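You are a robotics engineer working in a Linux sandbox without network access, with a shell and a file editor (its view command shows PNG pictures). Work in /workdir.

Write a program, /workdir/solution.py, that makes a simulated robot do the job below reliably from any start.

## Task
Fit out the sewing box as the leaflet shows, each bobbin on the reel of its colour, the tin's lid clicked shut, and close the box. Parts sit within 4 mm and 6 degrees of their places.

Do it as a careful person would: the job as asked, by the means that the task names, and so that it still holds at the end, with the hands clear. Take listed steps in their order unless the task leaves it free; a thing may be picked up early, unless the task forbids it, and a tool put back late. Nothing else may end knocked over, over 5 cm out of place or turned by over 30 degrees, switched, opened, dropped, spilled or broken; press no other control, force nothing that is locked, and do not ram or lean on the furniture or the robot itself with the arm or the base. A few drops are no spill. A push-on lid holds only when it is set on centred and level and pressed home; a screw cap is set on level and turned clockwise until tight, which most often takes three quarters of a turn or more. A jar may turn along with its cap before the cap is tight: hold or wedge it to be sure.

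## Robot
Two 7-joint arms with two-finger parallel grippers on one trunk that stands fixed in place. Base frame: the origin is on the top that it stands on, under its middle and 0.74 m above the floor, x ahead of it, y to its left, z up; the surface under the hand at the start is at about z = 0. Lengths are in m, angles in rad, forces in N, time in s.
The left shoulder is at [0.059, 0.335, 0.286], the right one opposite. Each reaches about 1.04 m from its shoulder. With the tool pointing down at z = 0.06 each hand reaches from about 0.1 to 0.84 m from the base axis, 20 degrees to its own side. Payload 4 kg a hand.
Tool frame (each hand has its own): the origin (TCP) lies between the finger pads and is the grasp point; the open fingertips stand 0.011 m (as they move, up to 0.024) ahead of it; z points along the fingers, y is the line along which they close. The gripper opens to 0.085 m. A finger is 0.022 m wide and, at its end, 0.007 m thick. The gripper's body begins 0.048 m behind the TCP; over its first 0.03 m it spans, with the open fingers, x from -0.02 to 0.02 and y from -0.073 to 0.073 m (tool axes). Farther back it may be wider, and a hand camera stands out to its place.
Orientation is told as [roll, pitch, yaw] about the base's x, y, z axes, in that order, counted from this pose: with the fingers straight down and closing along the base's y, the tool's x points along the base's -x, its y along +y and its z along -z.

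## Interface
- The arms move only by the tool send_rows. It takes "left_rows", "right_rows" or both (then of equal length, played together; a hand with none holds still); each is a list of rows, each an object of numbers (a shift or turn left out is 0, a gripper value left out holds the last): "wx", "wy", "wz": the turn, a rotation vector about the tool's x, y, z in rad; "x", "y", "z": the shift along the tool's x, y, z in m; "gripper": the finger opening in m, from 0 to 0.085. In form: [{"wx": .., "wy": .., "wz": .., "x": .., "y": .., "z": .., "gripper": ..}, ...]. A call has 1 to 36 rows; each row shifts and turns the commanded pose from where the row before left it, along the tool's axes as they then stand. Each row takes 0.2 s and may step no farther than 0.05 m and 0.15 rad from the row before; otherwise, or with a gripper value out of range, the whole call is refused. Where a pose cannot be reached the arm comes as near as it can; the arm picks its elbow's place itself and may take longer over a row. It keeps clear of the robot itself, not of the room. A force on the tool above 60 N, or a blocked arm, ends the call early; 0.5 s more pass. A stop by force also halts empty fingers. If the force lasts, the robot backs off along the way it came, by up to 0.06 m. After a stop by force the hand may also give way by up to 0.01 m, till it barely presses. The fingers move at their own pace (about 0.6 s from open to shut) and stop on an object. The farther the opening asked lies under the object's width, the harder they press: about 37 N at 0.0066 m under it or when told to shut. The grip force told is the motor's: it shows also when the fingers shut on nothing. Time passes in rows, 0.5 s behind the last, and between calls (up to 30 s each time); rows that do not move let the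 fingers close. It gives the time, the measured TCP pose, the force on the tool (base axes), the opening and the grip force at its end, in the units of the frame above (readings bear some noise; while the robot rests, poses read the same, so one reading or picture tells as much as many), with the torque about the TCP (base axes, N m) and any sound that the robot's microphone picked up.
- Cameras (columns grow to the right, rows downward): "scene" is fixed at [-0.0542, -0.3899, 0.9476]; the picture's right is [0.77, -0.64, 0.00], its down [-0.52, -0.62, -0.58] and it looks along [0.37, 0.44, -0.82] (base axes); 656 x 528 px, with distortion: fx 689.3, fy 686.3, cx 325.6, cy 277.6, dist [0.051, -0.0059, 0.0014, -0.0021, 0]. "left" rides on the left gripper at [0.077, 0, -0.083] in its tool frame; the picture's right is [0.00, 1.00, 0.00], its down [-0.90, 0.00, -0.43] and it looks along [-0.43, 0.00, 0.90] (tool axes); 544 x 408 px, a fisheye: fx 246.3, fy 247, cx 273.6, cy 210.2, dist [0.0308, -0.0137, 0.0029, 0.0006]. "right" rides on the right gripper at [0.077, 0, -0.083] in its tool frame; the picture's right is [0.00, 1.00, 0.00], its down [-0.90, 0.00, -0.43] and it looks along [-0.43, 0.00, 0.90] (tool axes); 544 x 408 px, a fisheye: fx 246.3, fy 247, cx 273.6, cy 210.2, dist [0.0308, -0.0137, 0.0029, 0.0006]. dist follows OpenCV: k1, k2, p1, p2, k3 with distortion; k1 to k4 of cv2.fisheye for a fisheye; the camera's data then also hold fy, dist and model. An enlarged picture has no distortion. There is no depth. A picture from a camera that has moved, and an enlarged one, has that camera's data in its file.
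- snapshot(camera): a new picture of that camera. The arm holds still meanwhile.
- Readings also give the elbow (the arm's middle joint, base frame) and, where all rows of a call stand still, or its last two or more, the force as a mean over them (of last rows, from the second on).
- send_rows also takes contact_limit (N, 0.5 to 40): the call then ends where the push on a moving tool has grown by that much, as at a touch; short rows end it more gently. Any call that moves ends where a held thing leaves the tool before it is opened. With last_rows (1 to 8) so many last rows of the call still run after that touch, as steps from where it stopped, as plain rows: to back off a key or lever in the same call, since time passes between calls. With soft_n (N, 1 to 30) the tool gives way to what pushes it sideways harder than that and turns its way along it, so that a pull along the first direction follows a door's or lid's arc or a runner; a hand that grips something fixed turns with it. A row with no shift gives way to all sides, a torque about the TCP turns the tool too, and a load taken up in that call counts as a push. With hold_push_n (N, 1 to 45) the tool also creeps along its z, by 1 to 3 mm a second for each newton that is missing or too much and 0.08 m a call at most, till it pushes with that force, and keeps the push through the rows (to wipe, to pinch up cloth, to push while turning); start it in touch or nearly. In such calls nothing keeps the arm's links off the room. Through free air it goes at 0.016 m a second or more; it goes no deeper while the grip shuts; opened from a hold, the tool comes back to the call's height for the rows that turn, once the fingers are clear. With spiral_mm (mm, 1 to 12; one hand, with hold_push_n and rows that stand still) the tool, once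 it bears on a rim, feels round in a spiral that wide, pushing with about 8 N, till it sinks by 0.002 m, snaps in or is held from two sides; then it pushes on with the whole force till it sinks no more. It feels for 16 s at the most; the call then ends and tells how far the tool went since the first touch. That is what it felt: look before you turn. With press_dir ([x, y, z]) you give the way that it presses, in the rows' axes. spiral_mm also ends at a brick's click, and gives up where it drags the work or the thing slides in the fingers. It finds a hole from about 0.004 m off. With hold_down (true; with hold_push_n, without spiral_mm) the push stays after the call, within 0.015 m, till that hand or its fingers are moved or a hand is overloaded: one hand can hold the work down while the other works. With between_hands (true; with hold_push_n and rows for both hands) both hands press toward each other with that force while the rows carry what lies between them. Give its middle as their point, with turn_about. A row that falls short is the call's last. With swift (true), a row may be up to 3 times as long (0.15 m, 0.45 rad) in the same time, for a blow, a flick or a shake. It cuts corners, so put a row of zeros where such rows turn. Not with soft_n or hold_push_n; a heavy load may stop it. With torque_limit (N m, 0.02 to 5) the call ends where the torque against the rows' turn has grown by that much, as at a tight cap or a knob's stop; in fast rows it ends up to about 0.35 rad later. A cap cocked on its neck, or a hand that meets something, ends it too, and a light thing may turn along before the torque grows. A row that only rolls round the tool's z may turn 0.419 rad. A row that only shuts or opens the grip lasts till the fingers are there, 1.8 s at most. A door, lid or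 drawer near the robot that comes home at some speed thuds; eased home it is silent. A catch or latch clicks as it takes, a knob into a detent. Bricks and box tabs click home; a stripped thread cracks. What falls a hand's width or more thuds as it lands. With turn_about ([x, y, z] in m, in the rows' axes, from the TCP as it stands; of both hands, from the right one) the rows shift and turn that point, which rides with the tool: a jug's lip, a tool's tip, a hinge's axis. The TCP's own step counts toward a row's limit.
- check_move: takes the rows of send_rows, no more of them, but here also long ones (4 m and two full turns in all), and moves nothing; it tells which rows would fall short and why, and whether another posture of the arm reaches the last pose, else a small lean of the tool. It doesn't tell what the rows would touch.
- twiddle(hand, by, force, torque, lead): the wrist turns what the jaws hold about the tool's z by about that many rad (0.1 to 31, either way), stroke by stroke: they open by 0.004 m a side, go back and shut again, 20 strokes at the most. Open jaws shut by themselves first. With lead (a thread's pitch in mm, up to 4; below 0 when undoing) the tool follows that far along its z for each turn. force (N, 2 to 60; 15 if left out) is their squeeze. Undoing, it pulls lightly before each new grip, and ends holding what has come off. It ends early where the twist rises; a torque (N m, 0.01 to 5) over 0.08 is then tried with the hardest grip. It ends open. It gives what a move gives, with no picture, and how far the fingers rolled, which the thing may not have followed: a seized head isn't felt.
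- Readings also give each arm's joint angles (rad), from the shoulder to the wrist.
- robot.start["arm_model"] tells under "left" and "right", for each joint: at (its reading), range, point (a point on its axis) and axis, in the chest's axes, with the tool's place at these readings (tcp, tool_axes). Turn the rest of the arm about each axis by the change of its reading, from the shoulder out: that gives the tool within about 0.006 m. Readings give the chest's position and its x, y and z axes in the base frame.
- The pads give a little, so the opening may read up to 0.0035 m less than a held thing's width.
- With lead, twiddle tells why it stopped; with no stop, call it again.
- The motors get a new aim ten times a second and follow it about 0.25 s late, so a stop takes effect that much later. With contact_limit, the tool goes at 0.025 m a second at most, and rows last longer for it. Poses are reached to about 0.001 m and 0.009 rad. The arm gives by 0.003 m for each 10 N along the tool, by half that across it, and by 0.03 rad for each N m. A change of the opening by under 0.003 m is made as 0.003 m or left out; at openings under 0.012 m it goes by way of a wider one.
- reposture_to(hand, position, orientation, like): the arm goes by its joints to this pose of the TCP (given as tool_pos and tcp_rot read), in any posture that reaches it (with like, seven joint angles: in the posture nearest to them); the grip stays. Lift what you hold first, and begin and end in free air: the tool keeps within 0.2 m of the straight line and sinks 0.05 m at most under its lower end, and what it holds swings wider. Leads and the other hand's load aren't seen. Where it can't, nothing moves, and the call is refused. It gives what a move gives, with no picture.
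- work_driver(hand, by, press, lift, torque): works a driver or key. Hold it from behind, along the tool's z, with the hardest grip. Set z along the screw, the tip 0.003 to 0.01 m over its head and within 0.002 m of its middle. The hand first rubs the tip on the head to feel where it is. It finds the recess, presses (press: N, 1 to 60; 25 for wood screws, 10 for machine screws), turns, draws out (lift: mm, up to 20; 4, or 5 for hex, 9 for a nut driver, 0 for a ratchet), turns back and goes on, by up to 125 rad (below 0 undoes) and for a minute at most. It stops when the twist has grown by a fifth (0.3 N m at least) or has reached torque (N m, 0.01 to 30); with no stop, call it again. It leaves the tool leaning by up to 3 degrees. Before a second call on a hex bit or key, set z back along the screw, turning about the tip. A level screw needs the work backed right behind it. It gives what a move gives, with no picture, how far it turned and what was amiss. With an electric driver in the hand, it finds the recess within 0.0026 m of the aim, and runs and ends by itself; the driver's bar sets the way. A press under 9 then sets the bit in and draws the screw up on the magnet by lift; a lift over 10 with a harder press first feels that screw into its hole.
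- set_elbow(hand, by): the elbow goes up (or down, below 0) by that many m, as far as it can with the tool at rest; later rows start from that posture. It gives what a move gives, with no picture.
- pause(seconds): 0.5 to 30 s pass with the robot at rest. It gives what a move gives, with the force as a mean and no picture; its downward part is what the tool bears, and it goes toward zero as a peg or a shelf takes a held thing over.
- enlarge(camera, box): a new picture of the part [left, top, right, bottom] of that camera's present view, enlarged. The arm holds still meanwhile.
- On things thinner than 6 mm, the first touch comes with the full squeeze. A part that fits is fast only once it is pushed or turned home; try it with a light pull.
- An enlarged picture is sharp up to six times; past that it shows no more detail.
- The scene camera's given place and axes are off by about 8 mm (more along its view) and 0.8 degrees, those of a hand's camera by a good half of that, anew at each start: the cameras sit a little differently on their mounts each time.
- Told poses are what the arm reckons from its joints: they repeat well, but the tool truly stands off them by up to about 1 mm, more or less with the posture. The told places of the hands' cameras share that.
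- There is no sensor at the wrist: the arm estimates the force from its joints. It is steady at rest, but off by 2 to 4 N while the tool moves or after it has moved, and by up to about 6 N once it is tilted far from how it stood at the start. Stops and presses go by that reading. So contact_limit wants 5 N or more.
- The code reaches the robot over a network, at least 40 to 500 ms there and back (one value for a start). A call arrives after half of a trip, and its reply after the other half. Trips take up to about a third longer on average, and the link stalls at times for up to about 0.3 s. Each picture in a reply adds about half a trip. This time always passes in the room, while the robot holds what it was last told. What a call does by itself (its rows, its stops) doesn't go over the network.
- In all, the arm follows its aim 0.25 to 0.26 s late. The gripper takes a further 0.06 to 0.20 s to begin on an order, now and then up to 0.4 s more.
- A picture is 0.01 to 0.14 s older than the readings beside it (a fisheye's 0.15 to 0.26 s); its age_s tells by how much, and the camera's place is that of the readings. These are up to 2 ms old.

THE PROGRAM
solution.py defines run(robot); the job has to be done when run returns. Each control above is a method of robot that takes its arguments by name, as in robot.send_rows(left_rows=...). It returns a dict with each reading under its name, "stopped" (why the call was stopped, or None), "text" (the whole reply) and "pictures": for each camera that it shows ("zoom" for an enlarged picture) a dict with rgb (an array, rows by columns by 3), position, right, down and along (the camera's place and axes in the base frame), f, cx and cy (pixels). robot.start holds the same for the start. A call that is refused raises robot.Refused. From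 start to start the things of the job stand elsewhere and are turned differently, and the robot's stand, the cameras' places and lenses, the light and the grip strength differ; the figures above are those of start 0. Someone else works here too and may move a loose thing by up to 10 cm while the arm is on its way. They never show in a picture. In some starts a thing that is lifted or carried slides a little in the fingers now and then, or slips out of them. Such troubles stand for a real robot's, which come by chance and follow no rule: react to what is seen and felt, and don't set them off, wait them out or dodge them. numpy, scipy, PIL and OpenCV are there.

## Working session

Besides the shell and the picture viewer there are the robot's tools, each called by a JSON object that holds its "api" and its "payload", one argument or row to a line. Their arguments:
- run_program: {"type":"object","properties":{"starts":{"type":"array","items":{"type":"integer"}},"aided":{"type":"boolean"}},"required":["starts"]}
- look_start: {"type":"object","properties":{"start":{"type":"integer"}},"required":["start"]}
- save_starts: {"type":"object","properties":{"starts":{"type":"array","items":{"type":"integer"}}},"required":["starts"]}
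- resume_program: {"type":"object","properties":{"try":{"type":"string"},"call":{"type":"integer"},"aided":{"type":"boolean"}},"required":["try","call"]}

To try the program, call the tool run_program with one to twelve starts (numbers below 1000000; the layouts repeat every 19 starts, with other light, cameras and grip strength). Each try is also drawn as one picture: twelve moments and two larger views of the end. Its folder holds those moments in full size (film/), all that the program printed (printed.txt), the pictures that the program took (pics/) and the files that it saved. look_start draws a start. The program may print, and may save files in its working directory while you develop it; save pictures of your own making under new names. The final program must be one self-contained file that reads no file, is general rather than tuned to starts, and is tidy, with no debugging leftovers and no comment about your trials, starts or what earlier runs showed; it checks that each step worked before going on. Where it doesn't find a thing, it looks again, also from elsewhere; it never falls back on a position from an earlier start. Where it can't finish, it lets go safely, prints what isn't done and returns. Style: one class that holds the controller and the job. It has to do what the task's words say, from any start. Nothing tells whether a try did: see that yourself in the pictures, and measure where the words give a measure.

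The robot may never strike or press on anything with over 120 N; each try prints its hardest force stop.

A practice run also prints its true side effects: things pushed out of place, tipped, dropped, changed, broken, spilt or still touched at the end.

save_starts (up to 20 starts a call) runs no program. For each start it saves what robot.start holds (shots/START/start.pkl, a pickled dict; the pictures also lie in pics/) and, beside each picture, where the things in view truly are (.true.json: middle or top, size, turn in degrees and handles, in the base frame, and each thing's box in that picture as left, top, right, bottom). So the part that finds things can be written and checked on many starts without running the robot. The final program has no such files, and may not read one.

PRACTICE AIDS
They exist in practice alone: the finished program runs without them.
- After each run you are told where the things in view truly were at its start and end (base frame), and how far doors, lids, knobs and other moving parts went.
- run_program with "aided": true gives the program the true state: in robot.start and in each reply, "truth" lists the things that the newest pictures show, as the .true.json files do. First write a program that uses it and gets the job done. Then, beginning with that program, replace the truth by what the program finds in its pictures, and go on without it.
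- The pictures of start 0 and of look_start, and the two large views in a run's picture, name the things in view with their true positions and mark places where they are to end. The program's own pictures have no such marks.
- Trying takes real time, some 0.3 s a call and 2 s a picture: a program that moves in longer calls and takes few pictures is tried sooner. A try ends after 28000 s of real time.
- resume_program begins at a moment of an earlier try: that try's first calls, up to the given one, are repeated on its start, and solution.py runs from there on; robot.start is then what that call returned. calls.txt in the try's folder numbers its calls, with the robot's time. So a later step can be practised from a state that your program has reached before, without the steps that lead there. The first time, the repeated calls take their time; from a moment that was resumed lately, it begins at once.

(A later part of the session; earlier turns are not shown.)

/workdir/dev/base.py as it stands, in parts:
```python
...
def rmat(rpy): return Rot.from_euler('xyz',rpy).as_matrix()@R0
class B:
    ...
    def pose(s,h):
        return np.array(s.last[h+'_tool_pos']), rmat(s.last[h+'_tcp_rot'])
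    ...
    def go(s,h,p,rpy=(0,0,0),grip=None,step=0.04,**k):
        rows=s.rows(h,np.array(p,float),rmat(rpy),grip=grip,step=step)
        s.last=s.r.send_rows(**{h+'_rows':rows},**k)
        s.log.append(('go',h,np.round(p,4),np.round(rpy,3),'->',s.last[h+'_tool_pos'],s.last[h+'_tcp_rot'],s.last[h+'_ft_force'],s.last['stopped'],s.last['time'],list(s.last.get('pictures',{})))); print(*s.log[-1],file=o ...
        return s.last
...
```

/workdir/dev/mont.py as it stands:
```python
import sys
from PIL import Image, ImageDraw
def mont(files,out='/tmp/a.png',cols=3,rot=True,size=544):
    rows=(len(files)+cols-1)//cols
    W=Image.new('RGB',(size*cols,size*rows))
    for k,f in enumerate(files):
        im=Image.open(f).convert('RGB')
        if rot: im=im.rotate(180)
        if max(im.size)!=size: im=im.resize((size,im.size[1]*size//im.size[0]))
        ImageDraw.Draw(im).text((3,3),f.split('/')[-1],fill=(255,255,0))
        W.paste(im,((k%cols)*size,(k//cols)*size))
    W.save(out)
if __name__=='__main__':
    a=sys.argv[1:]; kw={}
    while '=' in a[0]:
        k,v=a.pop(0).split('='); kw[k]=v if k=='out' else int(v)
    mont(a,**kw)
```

View /tmp/a.png

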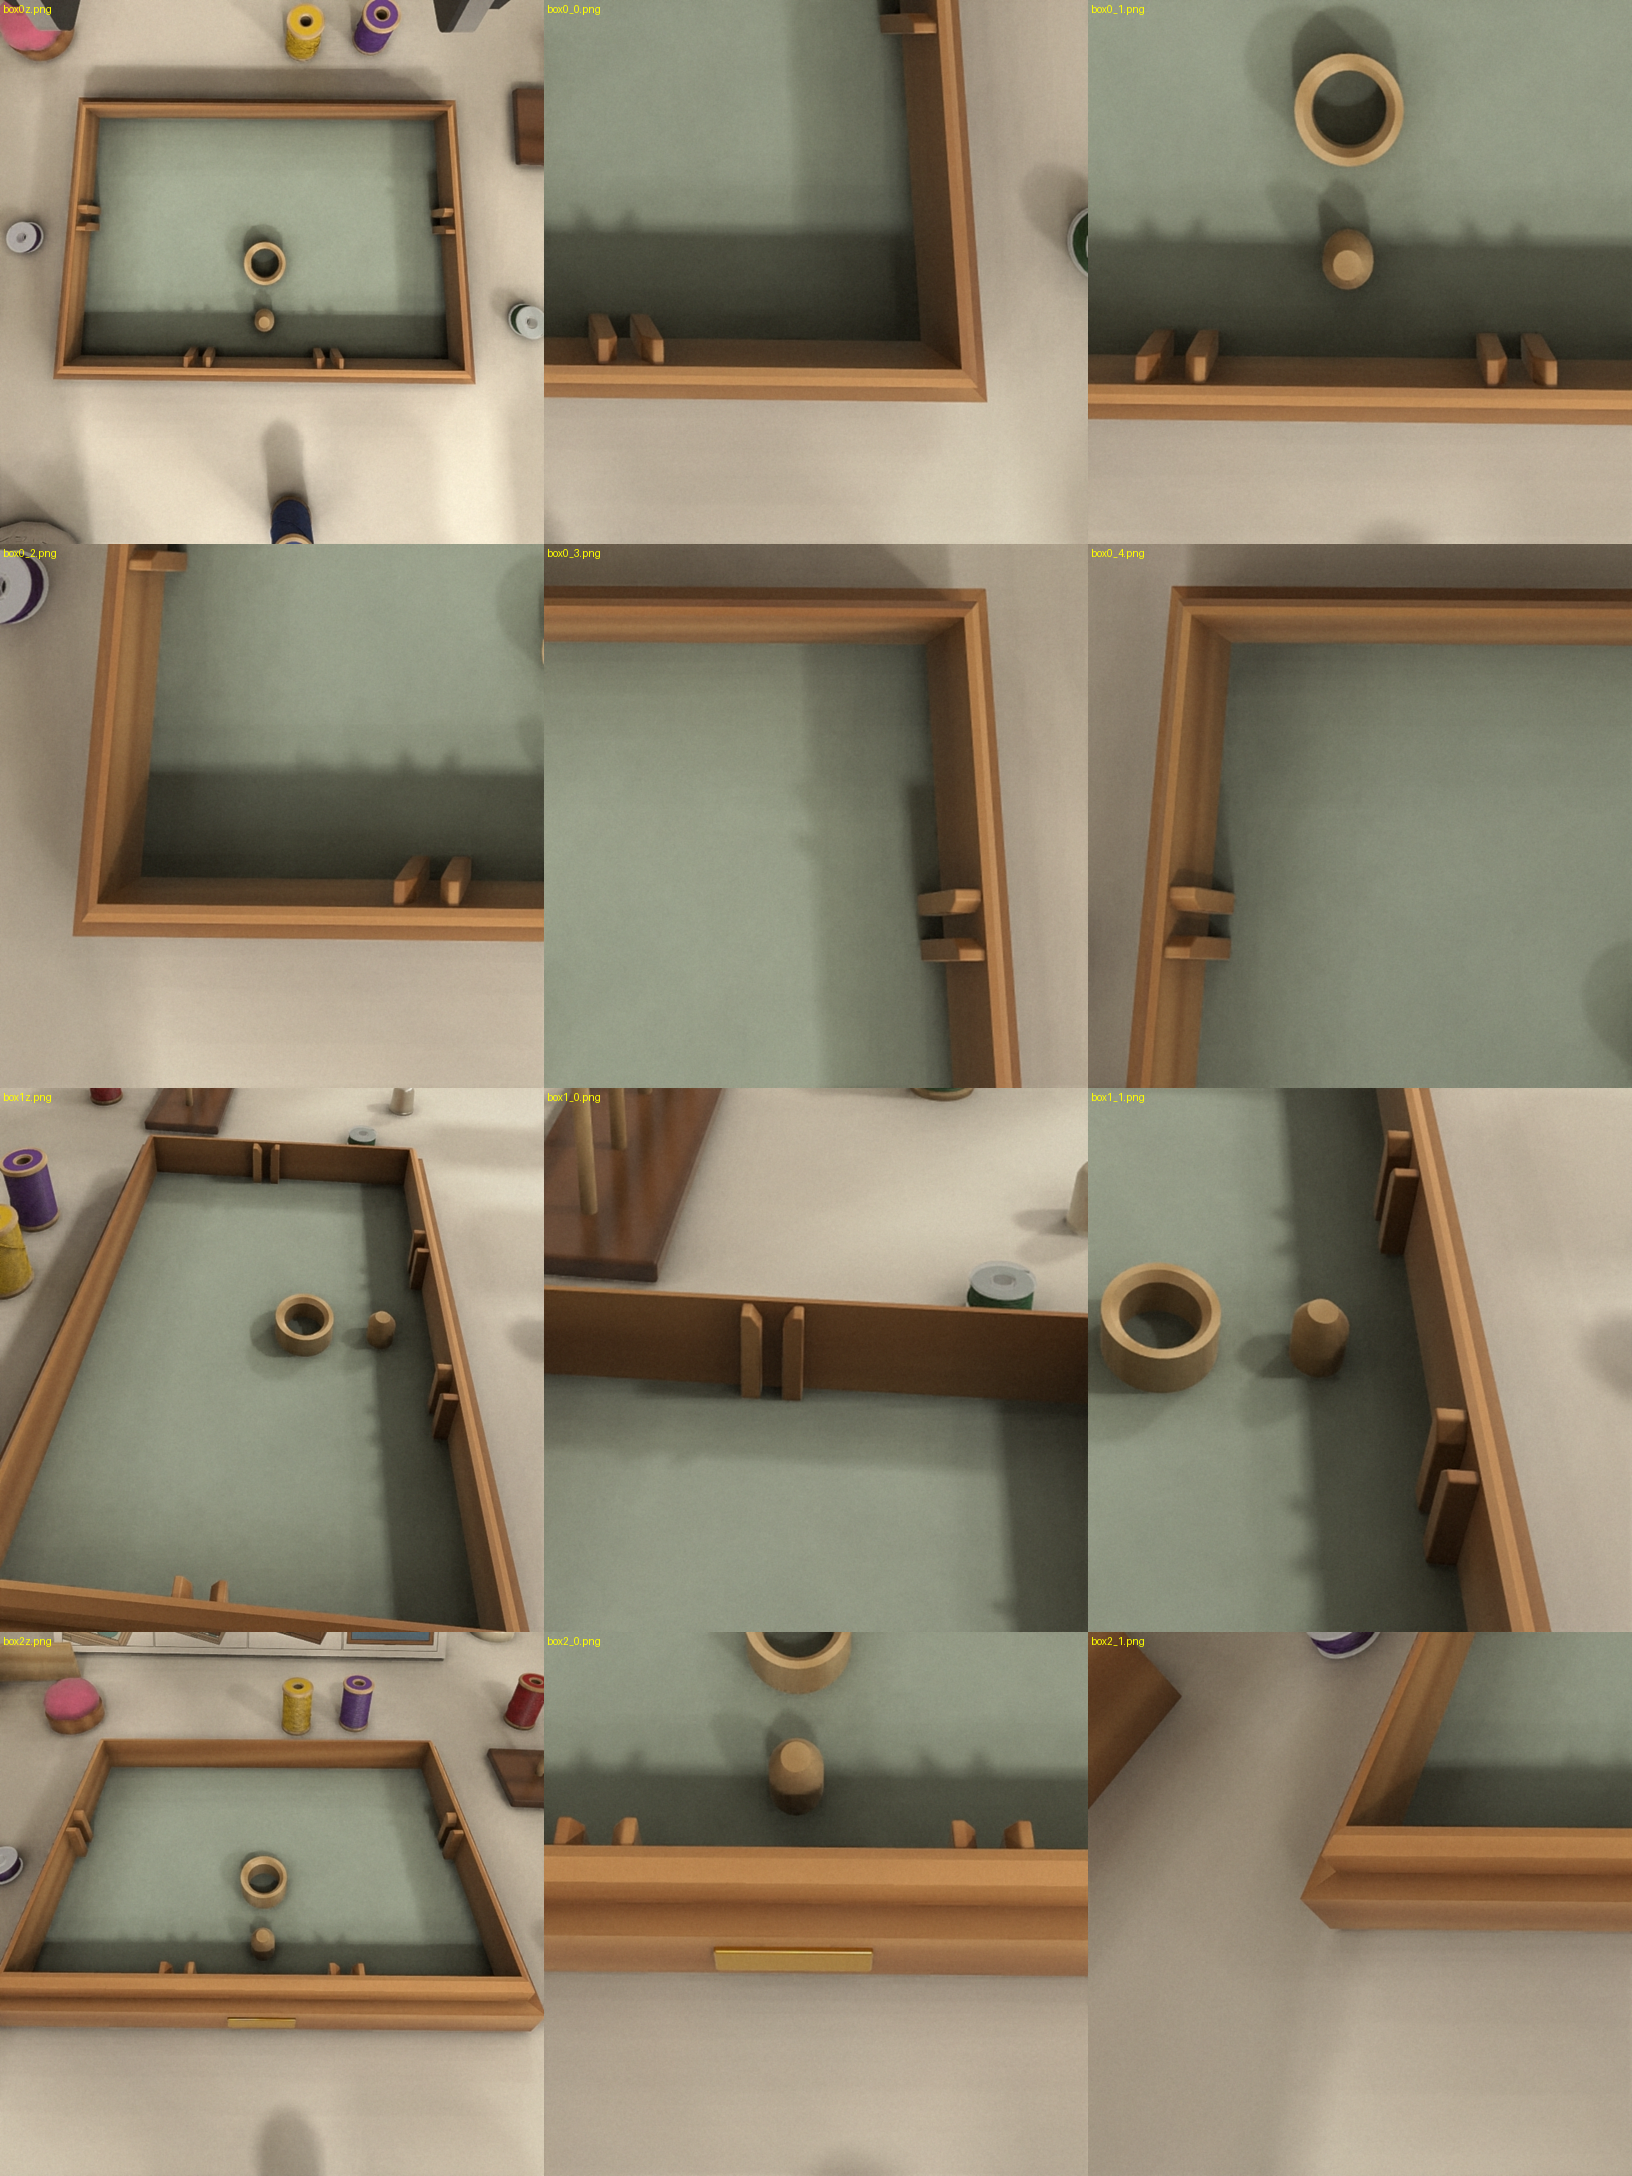

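```bash
cd /workdir/runs/004_start0; python3 ../../dev/mont.py cols=4 div0z.png div1z.png div2z.png lid0z.png lid1z.png lid1_0.png rail0z.png rail0_[0-3].png rail1z.png rail1_?.png th0z.png th0_1.png
```

```text
(no output)
```

View /tmp/a.png

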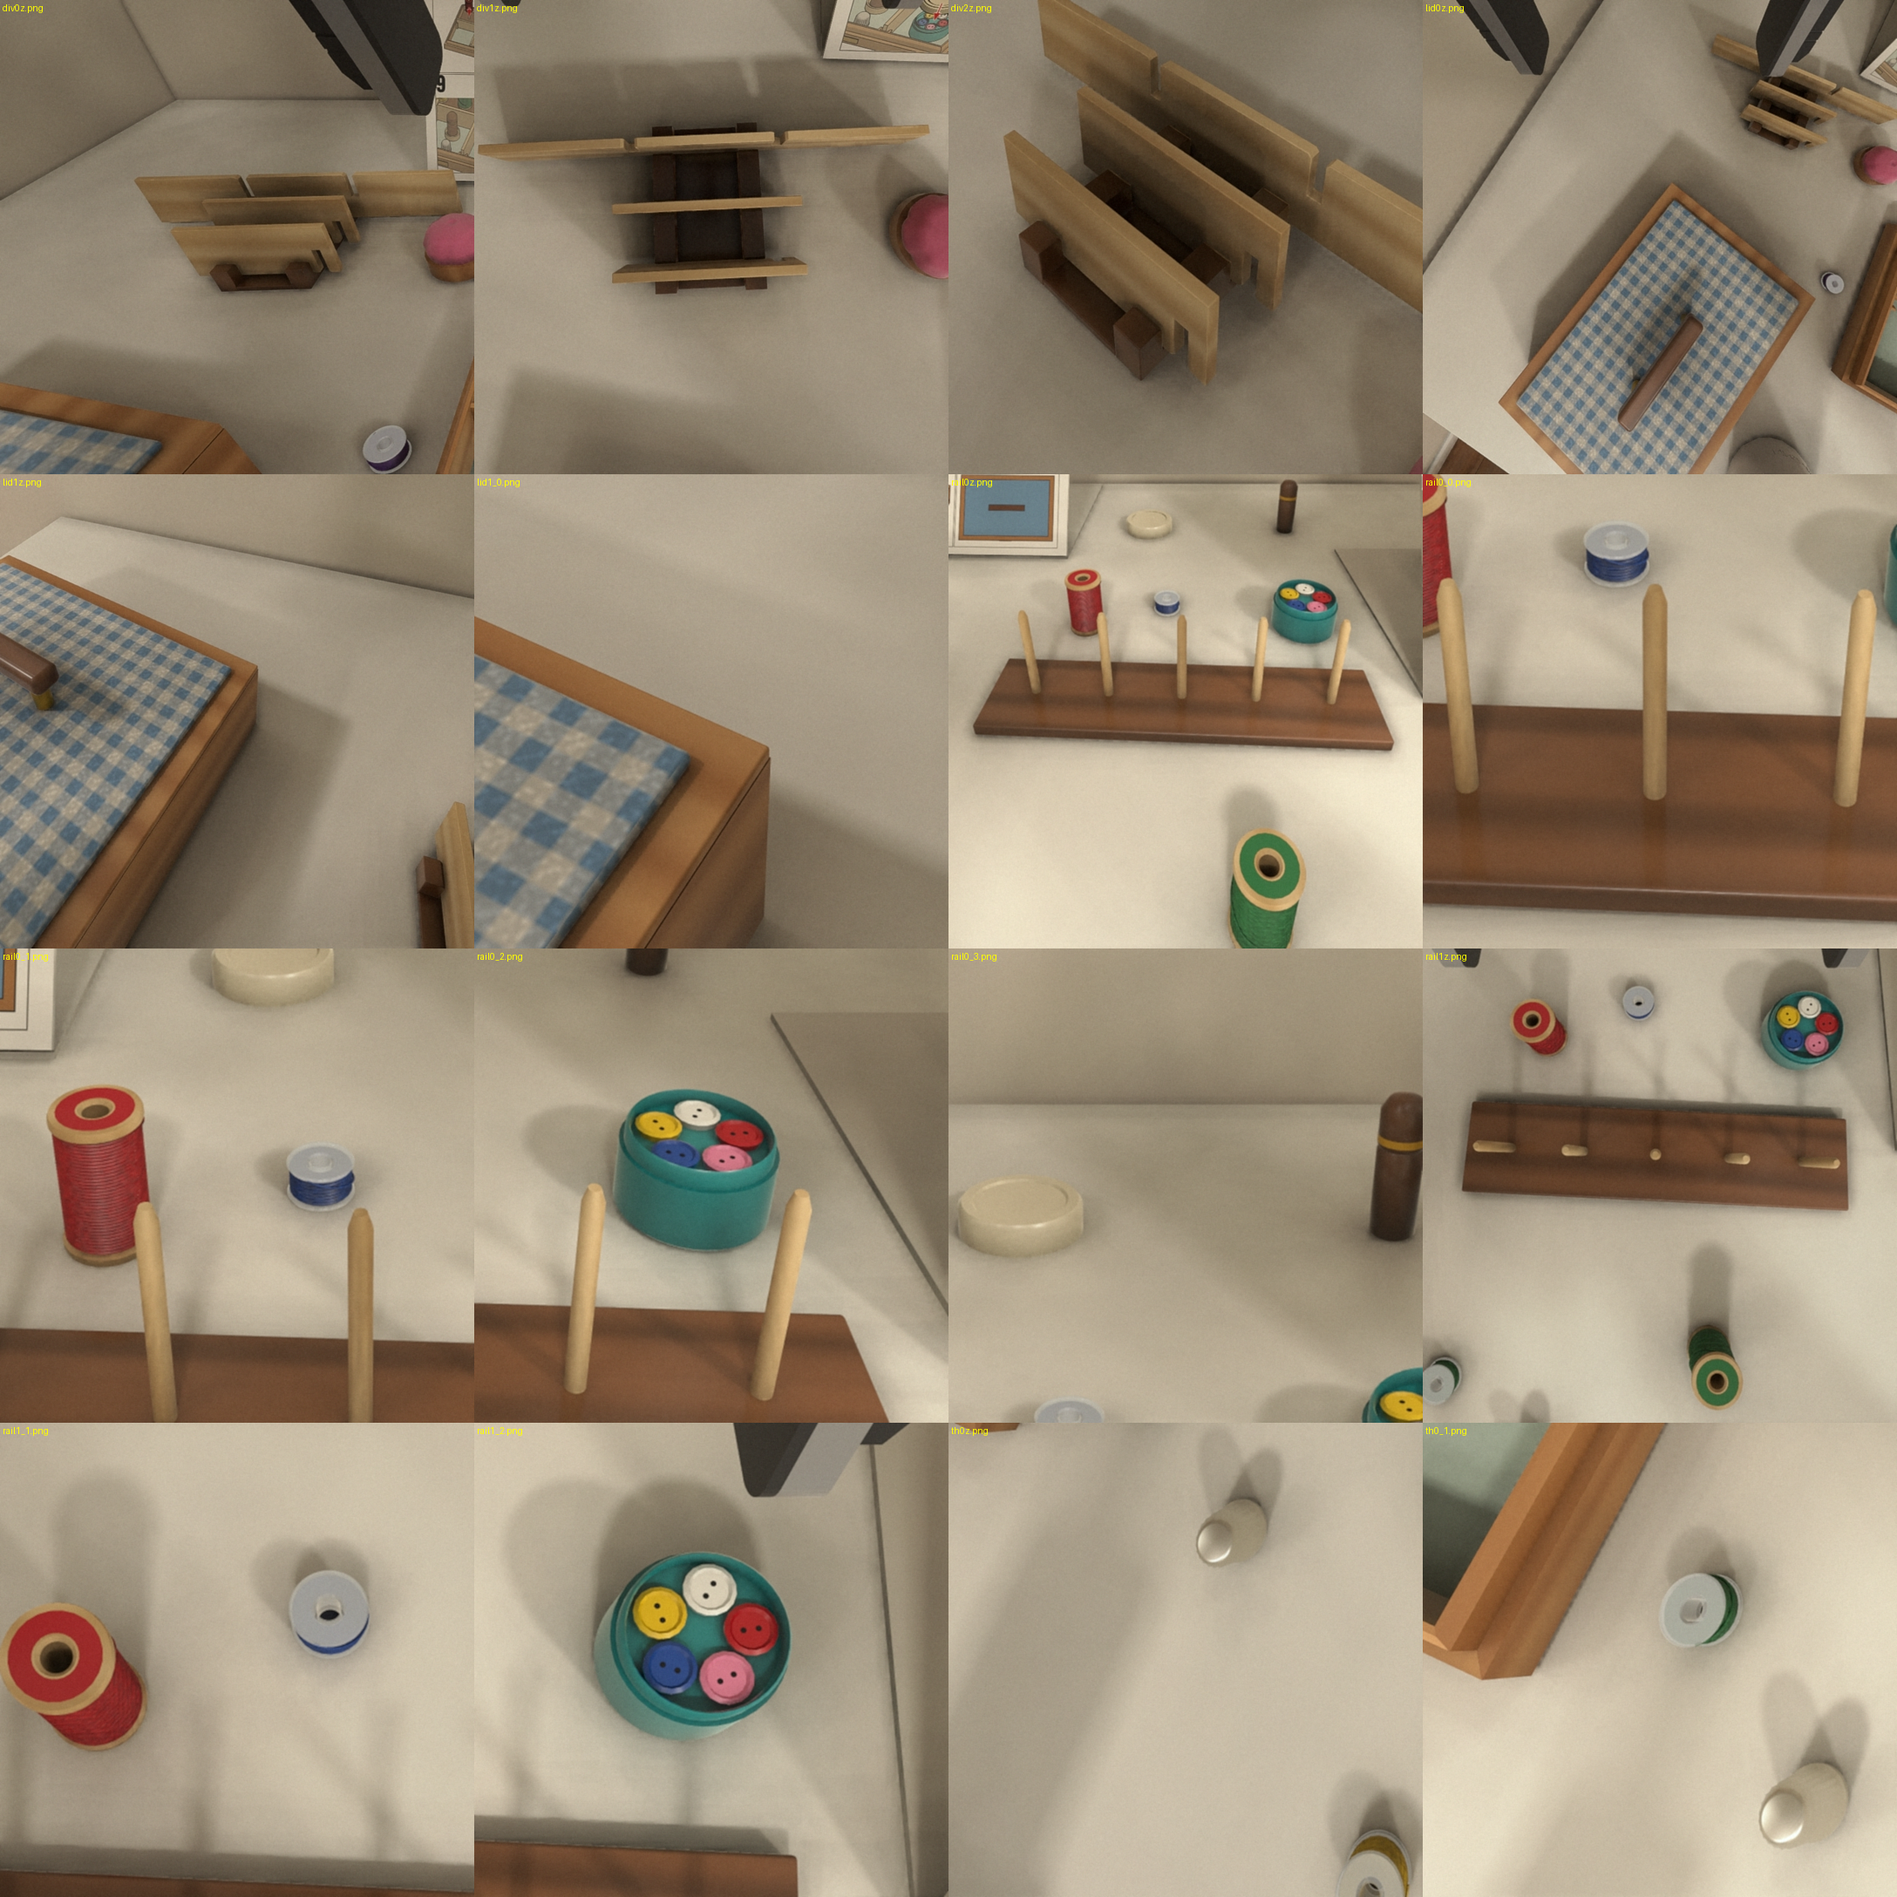

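```bash
cd /workdir; cat dev/base.py > solution.py; cat >> solution.py <<'EOF'
def short(r): return ' | '.join(l for l in r['text'].split('\n') if not l.startswith(('left_','right_','chest','time')))
def run(robot):
    import time
    b=B(robot)
    b.go('left',[0.45,0.19,0.33])
    b.go('right',[0.40,-0.25,0.33])
    b.go('left',[0.2213,0.185,0.227],(0,-0.456,0))
    rows=b.rows('left',np.array([0.3608,0.488,0.1963]),rmat((0,-.656,0)))
    r=robot.check_move(left_rows=rows); print(r)
    r=b.go('left',[0.3608,0.488,0.1963],(0,-.656,0)); print(short(r),r.keys(),r['left_joint angles'])
    r=b.go('left',[0.3,0.25,0.25]); print(short(r),r['left_joint angles'])
    for h,pts in (('left',[(0.1,0.22),(0.07,0.09),(0.1,0.0),(0.096,0.262),(0.2,0.55),(0.6,-0.15),(0.3,-0.3)]),):
        for P in pts:
            for yaw in (-1.5,-0.8,0,0.8,1.6,2.4,3.1):
                p0,R0_=b.pose(h)
                rows=b.rows(h,np.array([P[0],P[1],0.2]),rmat((0,0,yaw)),n=1)+[dict(z=0.17)]
                r=robot.check_move(**{h+'_rows':rows}); print(h,P,yaw,r['text'])
    print(r)
    for i in range(6):
        r=robot.send_rows(left_rows=[dict(x=0.0003)]); print(r['left_tool_pos'],r['left_tcp_rot'],r['time'],r['left_joint angles'])
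    for i in range(4):
        r=robot.send_rows(left_rows=[dict(x=0.0)]); print(r['left_tool_pos'],r['left_tcp_rot'],r['time'],r['left_joint angles'])
    for i in range(6):
        r=robot.send_rows(left_rows=[dict(y=0.0003)]); print(r['left_tool_pos'],r['left_tcp_rot'],r['time'],r['left_joint angles'])
    for i in range(6):
        r=robot.send_rows(left_rows=[dict(wz=0.002)]); print(r['left_tool_pos'],r['left_tcp_rot'],r['time'],r['left_joint angles'])
    for i in range(6):
        r=robot.send_rows(left_rows=[dict(wx=0.002)]); print(r['left_tool_pos'],r['left_tcp_rot'],r['time'],r['left_joint angles'])
EOF
```

```text
(no output)
```

{"api": "run_program", "payload": {
  "starts": [0]
}}

```text
start 0: the program ran to its end; ended at 36 s after 83 calls; force stops 0; side effects: none; picture: runs/005_start0/film.png
truly, at the start (base frame, m): sewing box middle [0.285, 0.185, 0.018], turned -90.0 degrees; long divider middle [0.484, 0.49, 0.026], turned -87.0 degrees; short divider middle [0.45, 0.488, 0.026], turned -87.0 degrees; short divider middle [0.416, 0.486, 0.026], turned -87.0 degrees; peg rail middle [0.357, -0.113, 0.034], turned -92.0 degrees; cotton reel middle [0.433, -0.042, 0.022], turned 144.0 degrees; full bobbin middle [0.287, -0.342, 0.006], turned -38.0 degrees; cotton reel middle [0.424, 0.159, 0.022], turned -18.0 degrees; full bobbin middle [0.13, -0.125, 0.006], turned -11.0 degrees; cotton reel middle [0.245, -0.145, 0.022], turned -136.0 degrees; full bobbin middle [0.229, 0.01, 0.006], turned 89.0 degrees; cotton reel middle [0.109, 0.167, 0.022], turned -173.0 degrees; full bobbin middle [0.455, -0.102, 0.006], turned 33.0 degrees; cotton reel middle [0.43, 0.108, 0.022], turned 127.0 degrees; full bobbin middle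 [0.28, 0.351, 0.006], turned -77.0 degrees; felt pincushion middle [0.434, 0.356, 0.018], turned -89.0 degrees
truly, at the end (base frame, m): sewing box middle [0.285, 0.185, 0.018], turned -90.0 degrees; long divider middle [0.484, 0.49, 0.026], turned -87.0 degrees; short divider middle [0.45, 0.488, 0.026], turned -87.0 degrees; short divider middle [0.416, 0.486, 0.026], turned -87.0 degrees; peg rail middle [0.357, -0.113, 0.034], turned -92.0 degrees; cotton reel middle [0.433, -0.042, 0.022], turned 144.0 degrees; full bobbin middle [0.287, -0.342, 0.006], turned -38.0 degrees; cotton reel middle [0.424, 0.159, 0.022], turned -18.0 degrees; full bobbin middle [0.13, -0.125, 0.006], turned -11.0 degrees; cotton reel middle [0.245, -0.145, 0.022], turned -136.0 degrees; full bobbin middle [0.229, 0.01, 0.006], turned 89.0 degrees; cotton reel middle [0.109, 0.167, 0.022], turned -173.0 degrees; full bobbin middle [0.455, -0.102, 0.006], turned 33.0 degrees; cotton reel middle [0.43, 0.108, 0.022], turned 127.0 degrees; full bobbin middle [0.28, 0.351, 0.006], turned -77.0 degrees; felt pincushion middle [0.434, 0.356, 0.018], turned -89.0 degrees
2, -0.065, -0.503, 2.108, -0.031, 1.084, 2.871]
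[0.2983, 0.2503, 0.2502] [0.002, -0.007, 0.003] 18.4 [-0.22, -0.065, -0.503, 2.108, -0.031, 1.084, 2.871]
[0.2983, 0.2503, 0.2502] [0.002, -0.007, 0.003] 19.2 [-0.22, -0.065, -0.503, 2.108, -0.031, 1.084, 2.871]
[0.2983, 0.2503, 0.2502] [0.002, -0.007, 0.003] 20.1 [-0.22, -0.065, -0.503, 2.108, -0.031, 1.084, 2.871]
[0.2983, 0.2503, 0.2502] [0.002, -0.007, 0.003] 20.9 [-0.22, -0.065, -0.503, 2.108, -0.031, 1.084, 2.871]
[0.2983, 0.2503, 0.2502] [0.002, -0.007, 0.003] 21.7 [-0.22, -0.065, -0.503, 2.108, -0.031, 1.084, 2.871]
[0.2983, 0.2503, 0.2502] [0.002, -0.007, 0.003] 22.5 [-0.22, -0.065, -0.503, 2.108, -0.031, 1.084, 2.871]
[0.2978, 0.2509, 0.2503] [0.002, -0.007, 0.003] 23.3 [-0.222, -0.068, -0.501, 2.112, -0.033, 1.084, 2.875]
[0.2982, 0.2517, 0.2503] [0.002, -0.007, 0.003] 24.1 [-0.223, -0.066, -0.499, 2.11, -0.033, 1.084, 2.878]
[0.2981, 0.2517, 0.2503] [0.002, -0.007, 0.003] 24.9 [-0.223, -0.066, -0.499, 2.11, -0.033, 1.084, 2.878]
[0.2981, 0.2517, 0.2503] [0.002, -0.007, 0.003] 25.8 [-0.223, -0.066, -0.499, 2.11, -0.033, 1.084, 2.878]
[0.2981, 0.2517, 0.2503] [0.002, -0.007, 0.003] 26.6 [-0.223, -0.066, -0.499, 2.11, -0.033, 1.084, 2.878]
[0.2981, 0.2517, 0.2503] [0.002, -0.007, 0.003] 27.4 [-0.223, -0.066, -0.499, 2.11, -0.033, 1.084, 2.878]
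[0.2981, 0.2517, 0.2503] [0.002, -0.007, 0.003] 28.2 [-0.223, -0.066, -0.499, 2.11, -0.033, 1.084, 2.878]
[0.2981, 0.2517, 0.2503] [0.002, -0.007, -0.006] 29.0 [-0.222, -0.066, -0.499, 2.11, -0.033, 1.084, 2.887]
[0.2981, 0.2517, 0.2503] [0.002, -0.007, -0.006] 29.8 [-0.222, -0.066, -0.499, 2.11, -0.033, 1.084, 2.887]
[0.2981, 0.2517, 0.2503] [0.002, -0.007, -0.006] 30.6 [-0.222, -0.066, -0.499, 2.11, -0.033, 1.084, 2.887]
[0.2981, 0.2517, 0.2503] [0.002, -0.007, -0.006] 31.4 [-0.222, -0.066, -0.499, 2.11, -0.033, 1.084, 2.887]
[0.2981, 0.2517, 0.2503] [0.002, -0.007, -0.006] 32.3 [-0.222, -0.066, -0.499, 2.11, -0.033, 1.084, 2.887]
[0.2981, 0.2517, 0.2503] [0.002, -0.007, -0.006] 33.1 [-0.222, -0.066, -0.499, 2.11, -0.033, 1.084, 2.887]
[0.2982, 0.2518, 0.2502] [-0.005, -0.002, -0.005] 33.9 [-0.225, -0.063, -0.494, 2.108, -0.038, 1.087, 2.897]
[0.2982, 0.2517, 0.2502] [-0.005, -0.002, -0.005] 34.8 [-0.225, -0.063, -0.494, 2.108, -0.04, 1.087, 2.897]
[0.2982, 0.2519, 0.2503] [-0.01, -0.009, -0.005] 35.6 [-0.229, -0.07, -0.489, 2.114, -0.047, 1.079, 2.909]
[0.2981, 0.2518, 0.2502] [-0.01, -0.007, -0.005] 36.4 [-0.227, -0.07, -0.489, 2.114, -0.047, 1.079, 2.909]
```

```bash
cd /workdir; cut -c1-420 runs/005_start0/printed.txt
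```

```text
{'stopped': None, 'text': 'left hand would fall short: row 2, 3, 4, 5, 6, 7, 8, 9 (row 2: joint 4 at its end (1 is at the shoulder); short by 0.025 m and 0.017 rad; another posture of the arm reaches the last pose)', 'left hand would fall short': 'row 2, 3, 4, 5, 6, 7, 8, 9 (row 2: joint 4 at its end (1 is at the shoulder); short by 0.025 m and 0.017 rad; another posture of the arm reaches the last pose)', 'pictures'
left hand out of reach, approached as far as the arm can: row 2 (row 2: joint 4 at its end (1 is at the shoulder); short by 0.025 m and 0.017 rad) | left joints allow a turn about the tool's z of: [1.047, -6.283] dict_keys(['stopped', 'text', 'time', 'left_tool_pos', 'left_tcp_rot', 'left_ft_force', 'left_wrist_torque', 'left_gripper_width', 'left_grip_force', 'left_joint angles', 'left_elbow', 'left hand out of reac
left joints allow a turn about the tool's z of: [0.175, -5.934] [-0.222, -0.059, -0.503, 2.105, -0.031, 1.084, 2.873]
left (0.1, 0.22) -1.5 left hand would fall short: row 1, 2 (row 1: the arm would meet the robot's body; short by 0.08 m and 0.576 rad; no clear posture reaches the last pose from here; it does with the tool turned by [0.349, 0.401, 0.0] rad about the base axes)
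left (0.1, 0.22) -0.8 left hand would fall short: row 1, 2 (row 1: the arm would meet the robot's body; short by 0.056 m and 0.227 rad; no clear posture reaches the last pose from here; it does with the tool turned by [0.384, 0.367, 0.0] rad about the base axes)
left (0.1, 0.22) 0 left hand would fall short: row 1, 2 (row 1: the arm would meet the robot's body; short by 0.021 m and 0.0 rad; no clear posture reaches the last pose from here; it does with the tool turned by [0.367, 0.367, 0.0] rad about the base axes)
left (0.1, 0.22) 0.8 left hand would fall short: row 1, 2 (row 1: the arm would meet the robot's body; short by 0.035 m and 0.14 rad; no clear posture reaches the last pose from here; it does with the tool turned by [0.367, 0.384, 0.0] rad about the base axes)
left (0.1, 0.22) 1.6 left hand would fall short: row 2 (row 2: joint 4 at its end (1 is at the shoulder); short by 0.157 m and 0.0 rad; no clear posture reaches the last pose from here; it does with the tool turned by [0.367, 0.384, 0.0] rad about the base axes)
left (0.1, 0.22) 2.4 left hand would fall short: row 2 (row 2: joint 4 at its end (1 is at the shoulder); short by 0.157 m and 0.0 rad; no clear posture reaches the last pose from here; it does with the tool turned by [0.384, -0.349, 0.0] rad about the base axes)
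left (0.1, 0.22) 3.1 left hand would fall short: row 1, 2 (row 1: the arm would meet the robot's body; short by 0.003 m and 0.052 rad; no clear posture reaches the last pose from here; it does with the tool turned by [0.524, -0.017, 0.0] rad about the base axes)
left (0.07, 0.09) -1.5 left hand would fall short: row 2 (row 2: joint 1, 7 at its end (1 is at the shoulder); short by 0.15 m and 0.0 rad; another posture of the arm reaches the last pose)
left (0.07, 0.09) -0.8 every row is in reach
left (0.07, 0.09) 0 every row is in reach
left (0.07, 0.09) 0.8 every row is in reach
left (0.07, 0.09) 1.6 every row is in reach
left (0.07, 0.09) 2.4 every row is in reach
left (0.07, 0.09) 3.1 every row is in reach
left (0.1, 0.0) -1.5 left hand would fall short: row 2 (row 2: the arm would meet the robot's body; short by 0.032 m and 0.0 rad; no clear posture reaches the last pose from here)
left (0.1, 0.0) -0.8 every row is in reach
left (0.1, 0.0) 0 left hand would fall short: row 2 (row 2: the arm would meet the robot's body; short by 0.029 m and 0.0 rad; no clear posture reaches the last pose from here; it does with the tool turned by [-0.262, 0.0, 0.0] rad about the base axes)
left (0.1, 0.0) 0.8 every row is in reach
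left (0.1, 0.0) 1.6 left hand would fall short: row 2 (row 2: the arm would meet the robot's body; short by 0.031 m and 0.0 rad; no clear posture reaches the last pose from here)
left (0.1, 0.0) 2.4 every row is in reach
left (0.1, 0.0) 3.1 every row is in reach
left (0.096, 0.262) -1.5 left hand would fall short: row 1, 2 (row 1: the arm would meet the robot's body; short by 0.102 m and 0.716 rad; no clear posture reaches the last pose from here)
left (0.096, 0.262) -0.8 left hand would fall short: row 1, 2 (row 1: the arm would meet the robot's body; short by 0.088 m and 0.332 rad; no clear posture reaches the last pose from here)
left (0.096, 0.262) 0 left hand would fall short: row 1, 2 (row 1: the arm would meet the robot's body; short by 0.063 m and 0.0 rad; no clear posture reaches the last pose from here)
left (0.096, 0.262) 0.8 left hand would fall short: row 1, 2 (row 1: the arm would meet the robot's body; short by 0.07 m and 0.279 rad; no clear posture reaches the last pose from here)
left (0.096, 0.262) 1.6 left hand would fall short: row 1, 2 (row 1: the arm would meet the robot's body; short by 0.07 m and 0.541 rad; no clear posture reaches the last pose from here)
left (0.096, 0.262) 2.4 left hand would fall short: row 1, 2 (row 1: the arm would meet the robot's body; short by 0.039 m and 0.454 rad; no clear posture reaches the last pose from here)
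left (0.096, 0.262) 3.1 left hand would fall short: row 1, 2 (row 1: the arm would meet the robot's body; short by 0.043 m and 0.646 rad; no clear posture reaches the last pose from here)
left (0.2, 0.55) -1.5 left hand would fall short: row 1, 2 (row 1: the arm would meet the robot's body; short by 0.092 m and 0.419 rad; another posture of the arm reaches the last pose)
left (0.2, 0.55) -0.8 left hand would fall short: row 1, 2 (row 1: joint 6, 7 at its end (1 is at the shoulder); short by 0.018 m and 0.052 rad; another posture of the arm reaches the last pose)
left (0.2, 0.55) 0 every row is in reach
left (0.2, 0.55) 0.8 every row is in reach
left (0.2, 0.55) 1.6 every row is in reach
left (0.2, 0.55) 2.4 every row is in reach
left (0.2, 0.55) 3.1 every row is in reach
left (0.6, -0.15) -1.5 left hand would fall short: row 1, 2 (row 1: joint 7 at its end (1 is at the shoulder); short by 0.109 m and 0.332 rad; another posture of the arm reaches the last pose)
left (0.6, -0.15) -0.8 left hand would fall short: row 1, 2 (row 1: joint 7 at its end (1 is at the shoulder); short by 0.03 m and 0.052 rad; another posture of the arm reaches the last pose)
left (0.6, -0.15) 0 left hand would fall short: row 1, 2 (row 1: joint 4 at its end (1 is at the shoulder); short by 0.022 m and 0.0 rad; another posture of the arm reaches the last pose)
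left (0.6, -0.15) 0.8 left hand would fall short: row 1, 2 (row 1: joint 4 at its end (1 is at the shoulder); short by 0.022 m and 0.035 rad; another posture of the arm reaches the last pose)
left (0.6, -0.15) 1.6 left hand would fall short: row 1, 2 (row 1: joint 4 at its end (1 is at the shoulder); short by 0.022 m and 0.07 rad; another posture of the arm reaches the last pose)
left (0.6, -0.15) 2.4 left hand would fall short: row 1, 2 (row 1: joint 4 at its end (1 is at the shoulder); short by 0.022 m and 0.105 rad; another posture of the arm reaches the last pose)
left (0.6, -0.15) 3.1 left hand would fall short: row 1, 2 (row 1: joint 4 at its end (1 is at the shoulder); short by 0.022 m and 0.122 rad; another posture of the arm reaches the last pose)
left (0.3, -0.3) -1.5 left hand would fall short: row 1, 2 (row 1: the arm would meet the other arm; short by 0.111 m and 0.297 rad; another posture of the arm reaches the last pose)
left (0.3, -0.3) -0.8 left hand would fall short: row 1, 2 (row 1: the arm would meet the other arm; short by 0.109 m and 0.157 rad; another posture of the arm reaches the last pose)
left (0.3, -0.3) 0 left hand would fall short: row 1, 2 (row 1: the arm would meet the other arm; short by 0.109 m and 0.0 rad; another posture of the arm reaches the last pose)
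left (0.3, -0.3) 0.8 left hand would fall short: row 1, 2 (row 1: the arm would meet the other arm; short by 0.108 m and 0.157 rad; another posture of the arm reaches the last pose)
left (0.3, -0.3) 1.6 left hand would fall short: row 1, 2 (row 1: the arm would meet the other arm; short by 0.104 m and 0.297 rad; another posture of the arm reaches the last pose)
left (0.3, -0.3) 2.4 left hand would fall short: row 1, 2 (row 1: the arm would meet the other arm; short by 0.104 m and 0.454 rad; another posture of the arm reaches the last pose)
left (0.3, -0.3) 3.1 left hand would fall short: row 1, 2 (row 1: the arm would meet the other arm; short by 0.103 m and 0.576 rad; another posture of the arm reaches the last pose)
{'stopped': None, 'text': 'left hand would fall short: row 1, 2 (row 1: the arm would meet the other arm; short by 0.103 m and 0.576 rad; another posture of the arm reaches the last pose)', 'left hand would fall short': 'row 1, 2 (row 1: the arm would meet the other arm; short by 0.103 m and 0.576 rad; another posture of the arm reaches the last pose)', 'pictures': {}}
[0.2997, 0.2503, 0.2504] [0.002, -0.007, 0.003] 14.4 [-0.222, -0.061, -0.504, 2.107, -0.03, 1.082, 2.871]
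[0.2997, 0.2503, 0.2504] [0.002, -0.007, 0.003] 15.2 [-0.222, -0.061, -0.504, 2.107, -0.03, 1.082, 2.871]
[0.2989, 0.2511, 0.25] [0.002, -0.007, 0.003] 16.0 [-0.222, -0.063, -0.501, 2.108, -0.031, 1.084, 2.875]
[0.2982, 0.2503, 0.2502] [0.002, -0.007, 0.003] 16.8 [-0.22, -0.065, -0.503, 2.108, -0.031, 1.084, 2.871]
[0.2983, 0.2503, 0.2502] [0.002, -0.007, 0.003] 17.6 [-0.22, -0.065, -0.503, 2.108, -0.031, 1.084, 2.871]
[0.2983, 0.2503, 0.2502] [0.002, -0.007, 0.003] 18.4 [-0.22, -0.065, -0.503, 2.108, -0.031, 1.084, 2.871]
[0.2983, 0.2503, 0.2502] [0.002, -0.007, 0.003] 19.2 [-0.22, -0.065, -0.503, 2.108, -0.031, 1.084, 2.871]
[0.2983, 0.2503, 0.2502] [0.002, -0.007, 0.003] 20.1 [-0.22, -0.065, -0.503, 2.108, -0.031, 1.084, 2.871]
[0.2983, 0.2503, 0.2502] [0.002, -0.007, 0.003] 20.9 [-0.22, -0.065, -0.503, 2.108, -0.031, 1.084, 2.871]
[0.2983, 0.2503, 0.2502] [0.002, -0.007, 0.003] 21.7 [-0.22, -0.065, -0.503, 2.108, -0.031, 1.084, 2.871]
[0.2983, 0.2503, 0.2502] [0.002, -0.007, 0.003] 22.5 [-0.22, -0.065, -0.503, 2.108, -0.031, 1.084, 2.871]
[0.2978, 0.2509, 0.2503] [0.002, -0.007, 0.003] 23.3 [-0.222, -0.068, -0.501, 2.112, -0.033, 1.084, 2.875]
[0.2982, 0.2517, 0.2503] [0.002, -0.007, 0.003] 24.1 [-0.223, -0.066, -0.499, 2.11, -0.033, 1.084, 2.878]
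[0.2981, 0.2517, 0.2503] [0.002, -0.007, 0.003] 24.9 [-0.223, -0.066, -0.499, 2.11, -0.033, 1.084, 2.878]
[0.2981, 0.2517, 0.2503] [0.002, -0.007, 0.003] 25.8 [-0.223, -0.066, -0.499, 2.11, -0.033, 1.084, 2.878]
[0.2981, 0.2517, 0.2503] [0.002, -0.007, 0.003] 26.6 [-0.223, -0.066, -0.499, 2.11, -0.033, 1.084, 2.878]
[0.2981, 0.2517, 0.2503] [0.002, -0.007, 0.003] 27.4 [-0.223, -0.066, -0.499, 2.11, -0.033, 1.084, 2.878]
[0.2981, 0.2517, 0.2503] [0.002, -0.007, 0.003] 28.2 [-0.223, -0.066, -0.499, 2.11, -0.033, 1.084, 2.878]
[0.2981, 0.2517, 0.2503] [0.002, -0.007, -0.006] 29.0 [-0.222, -0.066, -0.499, 2.11, -0.033, 1.084, 2.887]
[0.2981, 0.2517, 0.2503] [0.002, -0.007, -0.006] 29.8 [-0.222, -0.066, -0.499, 2.11, -0.033, 1.084, 2.887]
[0.2981, 0.2517, 0.2503] [0.002, -0.007, -0.006] 30.6 [-0.222, -0.066, -0.499, 2.11, -0.033, 1.084, 2.887]
[0.2981, 0.2517, 0.2503] [0.002, -0.007, -0.006] 31.4 [-0.222, -0.066, -0.499, 2.11, -0.033, 1.084, 2.887]
[0.2981, 0.2517, 0.2503] [0.002, -0.007, -0.006] 32.3 [-0.222, -0.066, -0.499, 2.11, -0.033, 1.084, 2.887]
[0.2981, 0.2517, 0.2503] [0.002, -0.007, -0.006] 33.1 [-0.222, -0.066, -0.499, 2.11, -0.033, 1.084, 2.887]
[0.2982, 0.2518, 0.2502] [-0.005, -0.002, -0.005] 33.9 [-0.225, -0.063, -0.494, 2.108, -0.038, 1.087, 2.897]
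[0.2982, 0.2517, 0.2502] [-0.005, -0.002, -0.005] 34.8 [-0.225, -0.063, -0.494, 2.108, -0.04, 1.087, 2.897]
[0.2982, 0.2519, 0.2503] [-0.01, -0.009, -0.005] 35.6 [-0.229, -0.07, -0.489, 2.114, -0.047, 1.079, 2.909]
[0.2981, 0.2518, 0.2502] [-0.01, -0.007, -0.005] 36.4 [-0.227, -0.07, -0.489, 2.114, -0.047, 1.079, 2.909]
```

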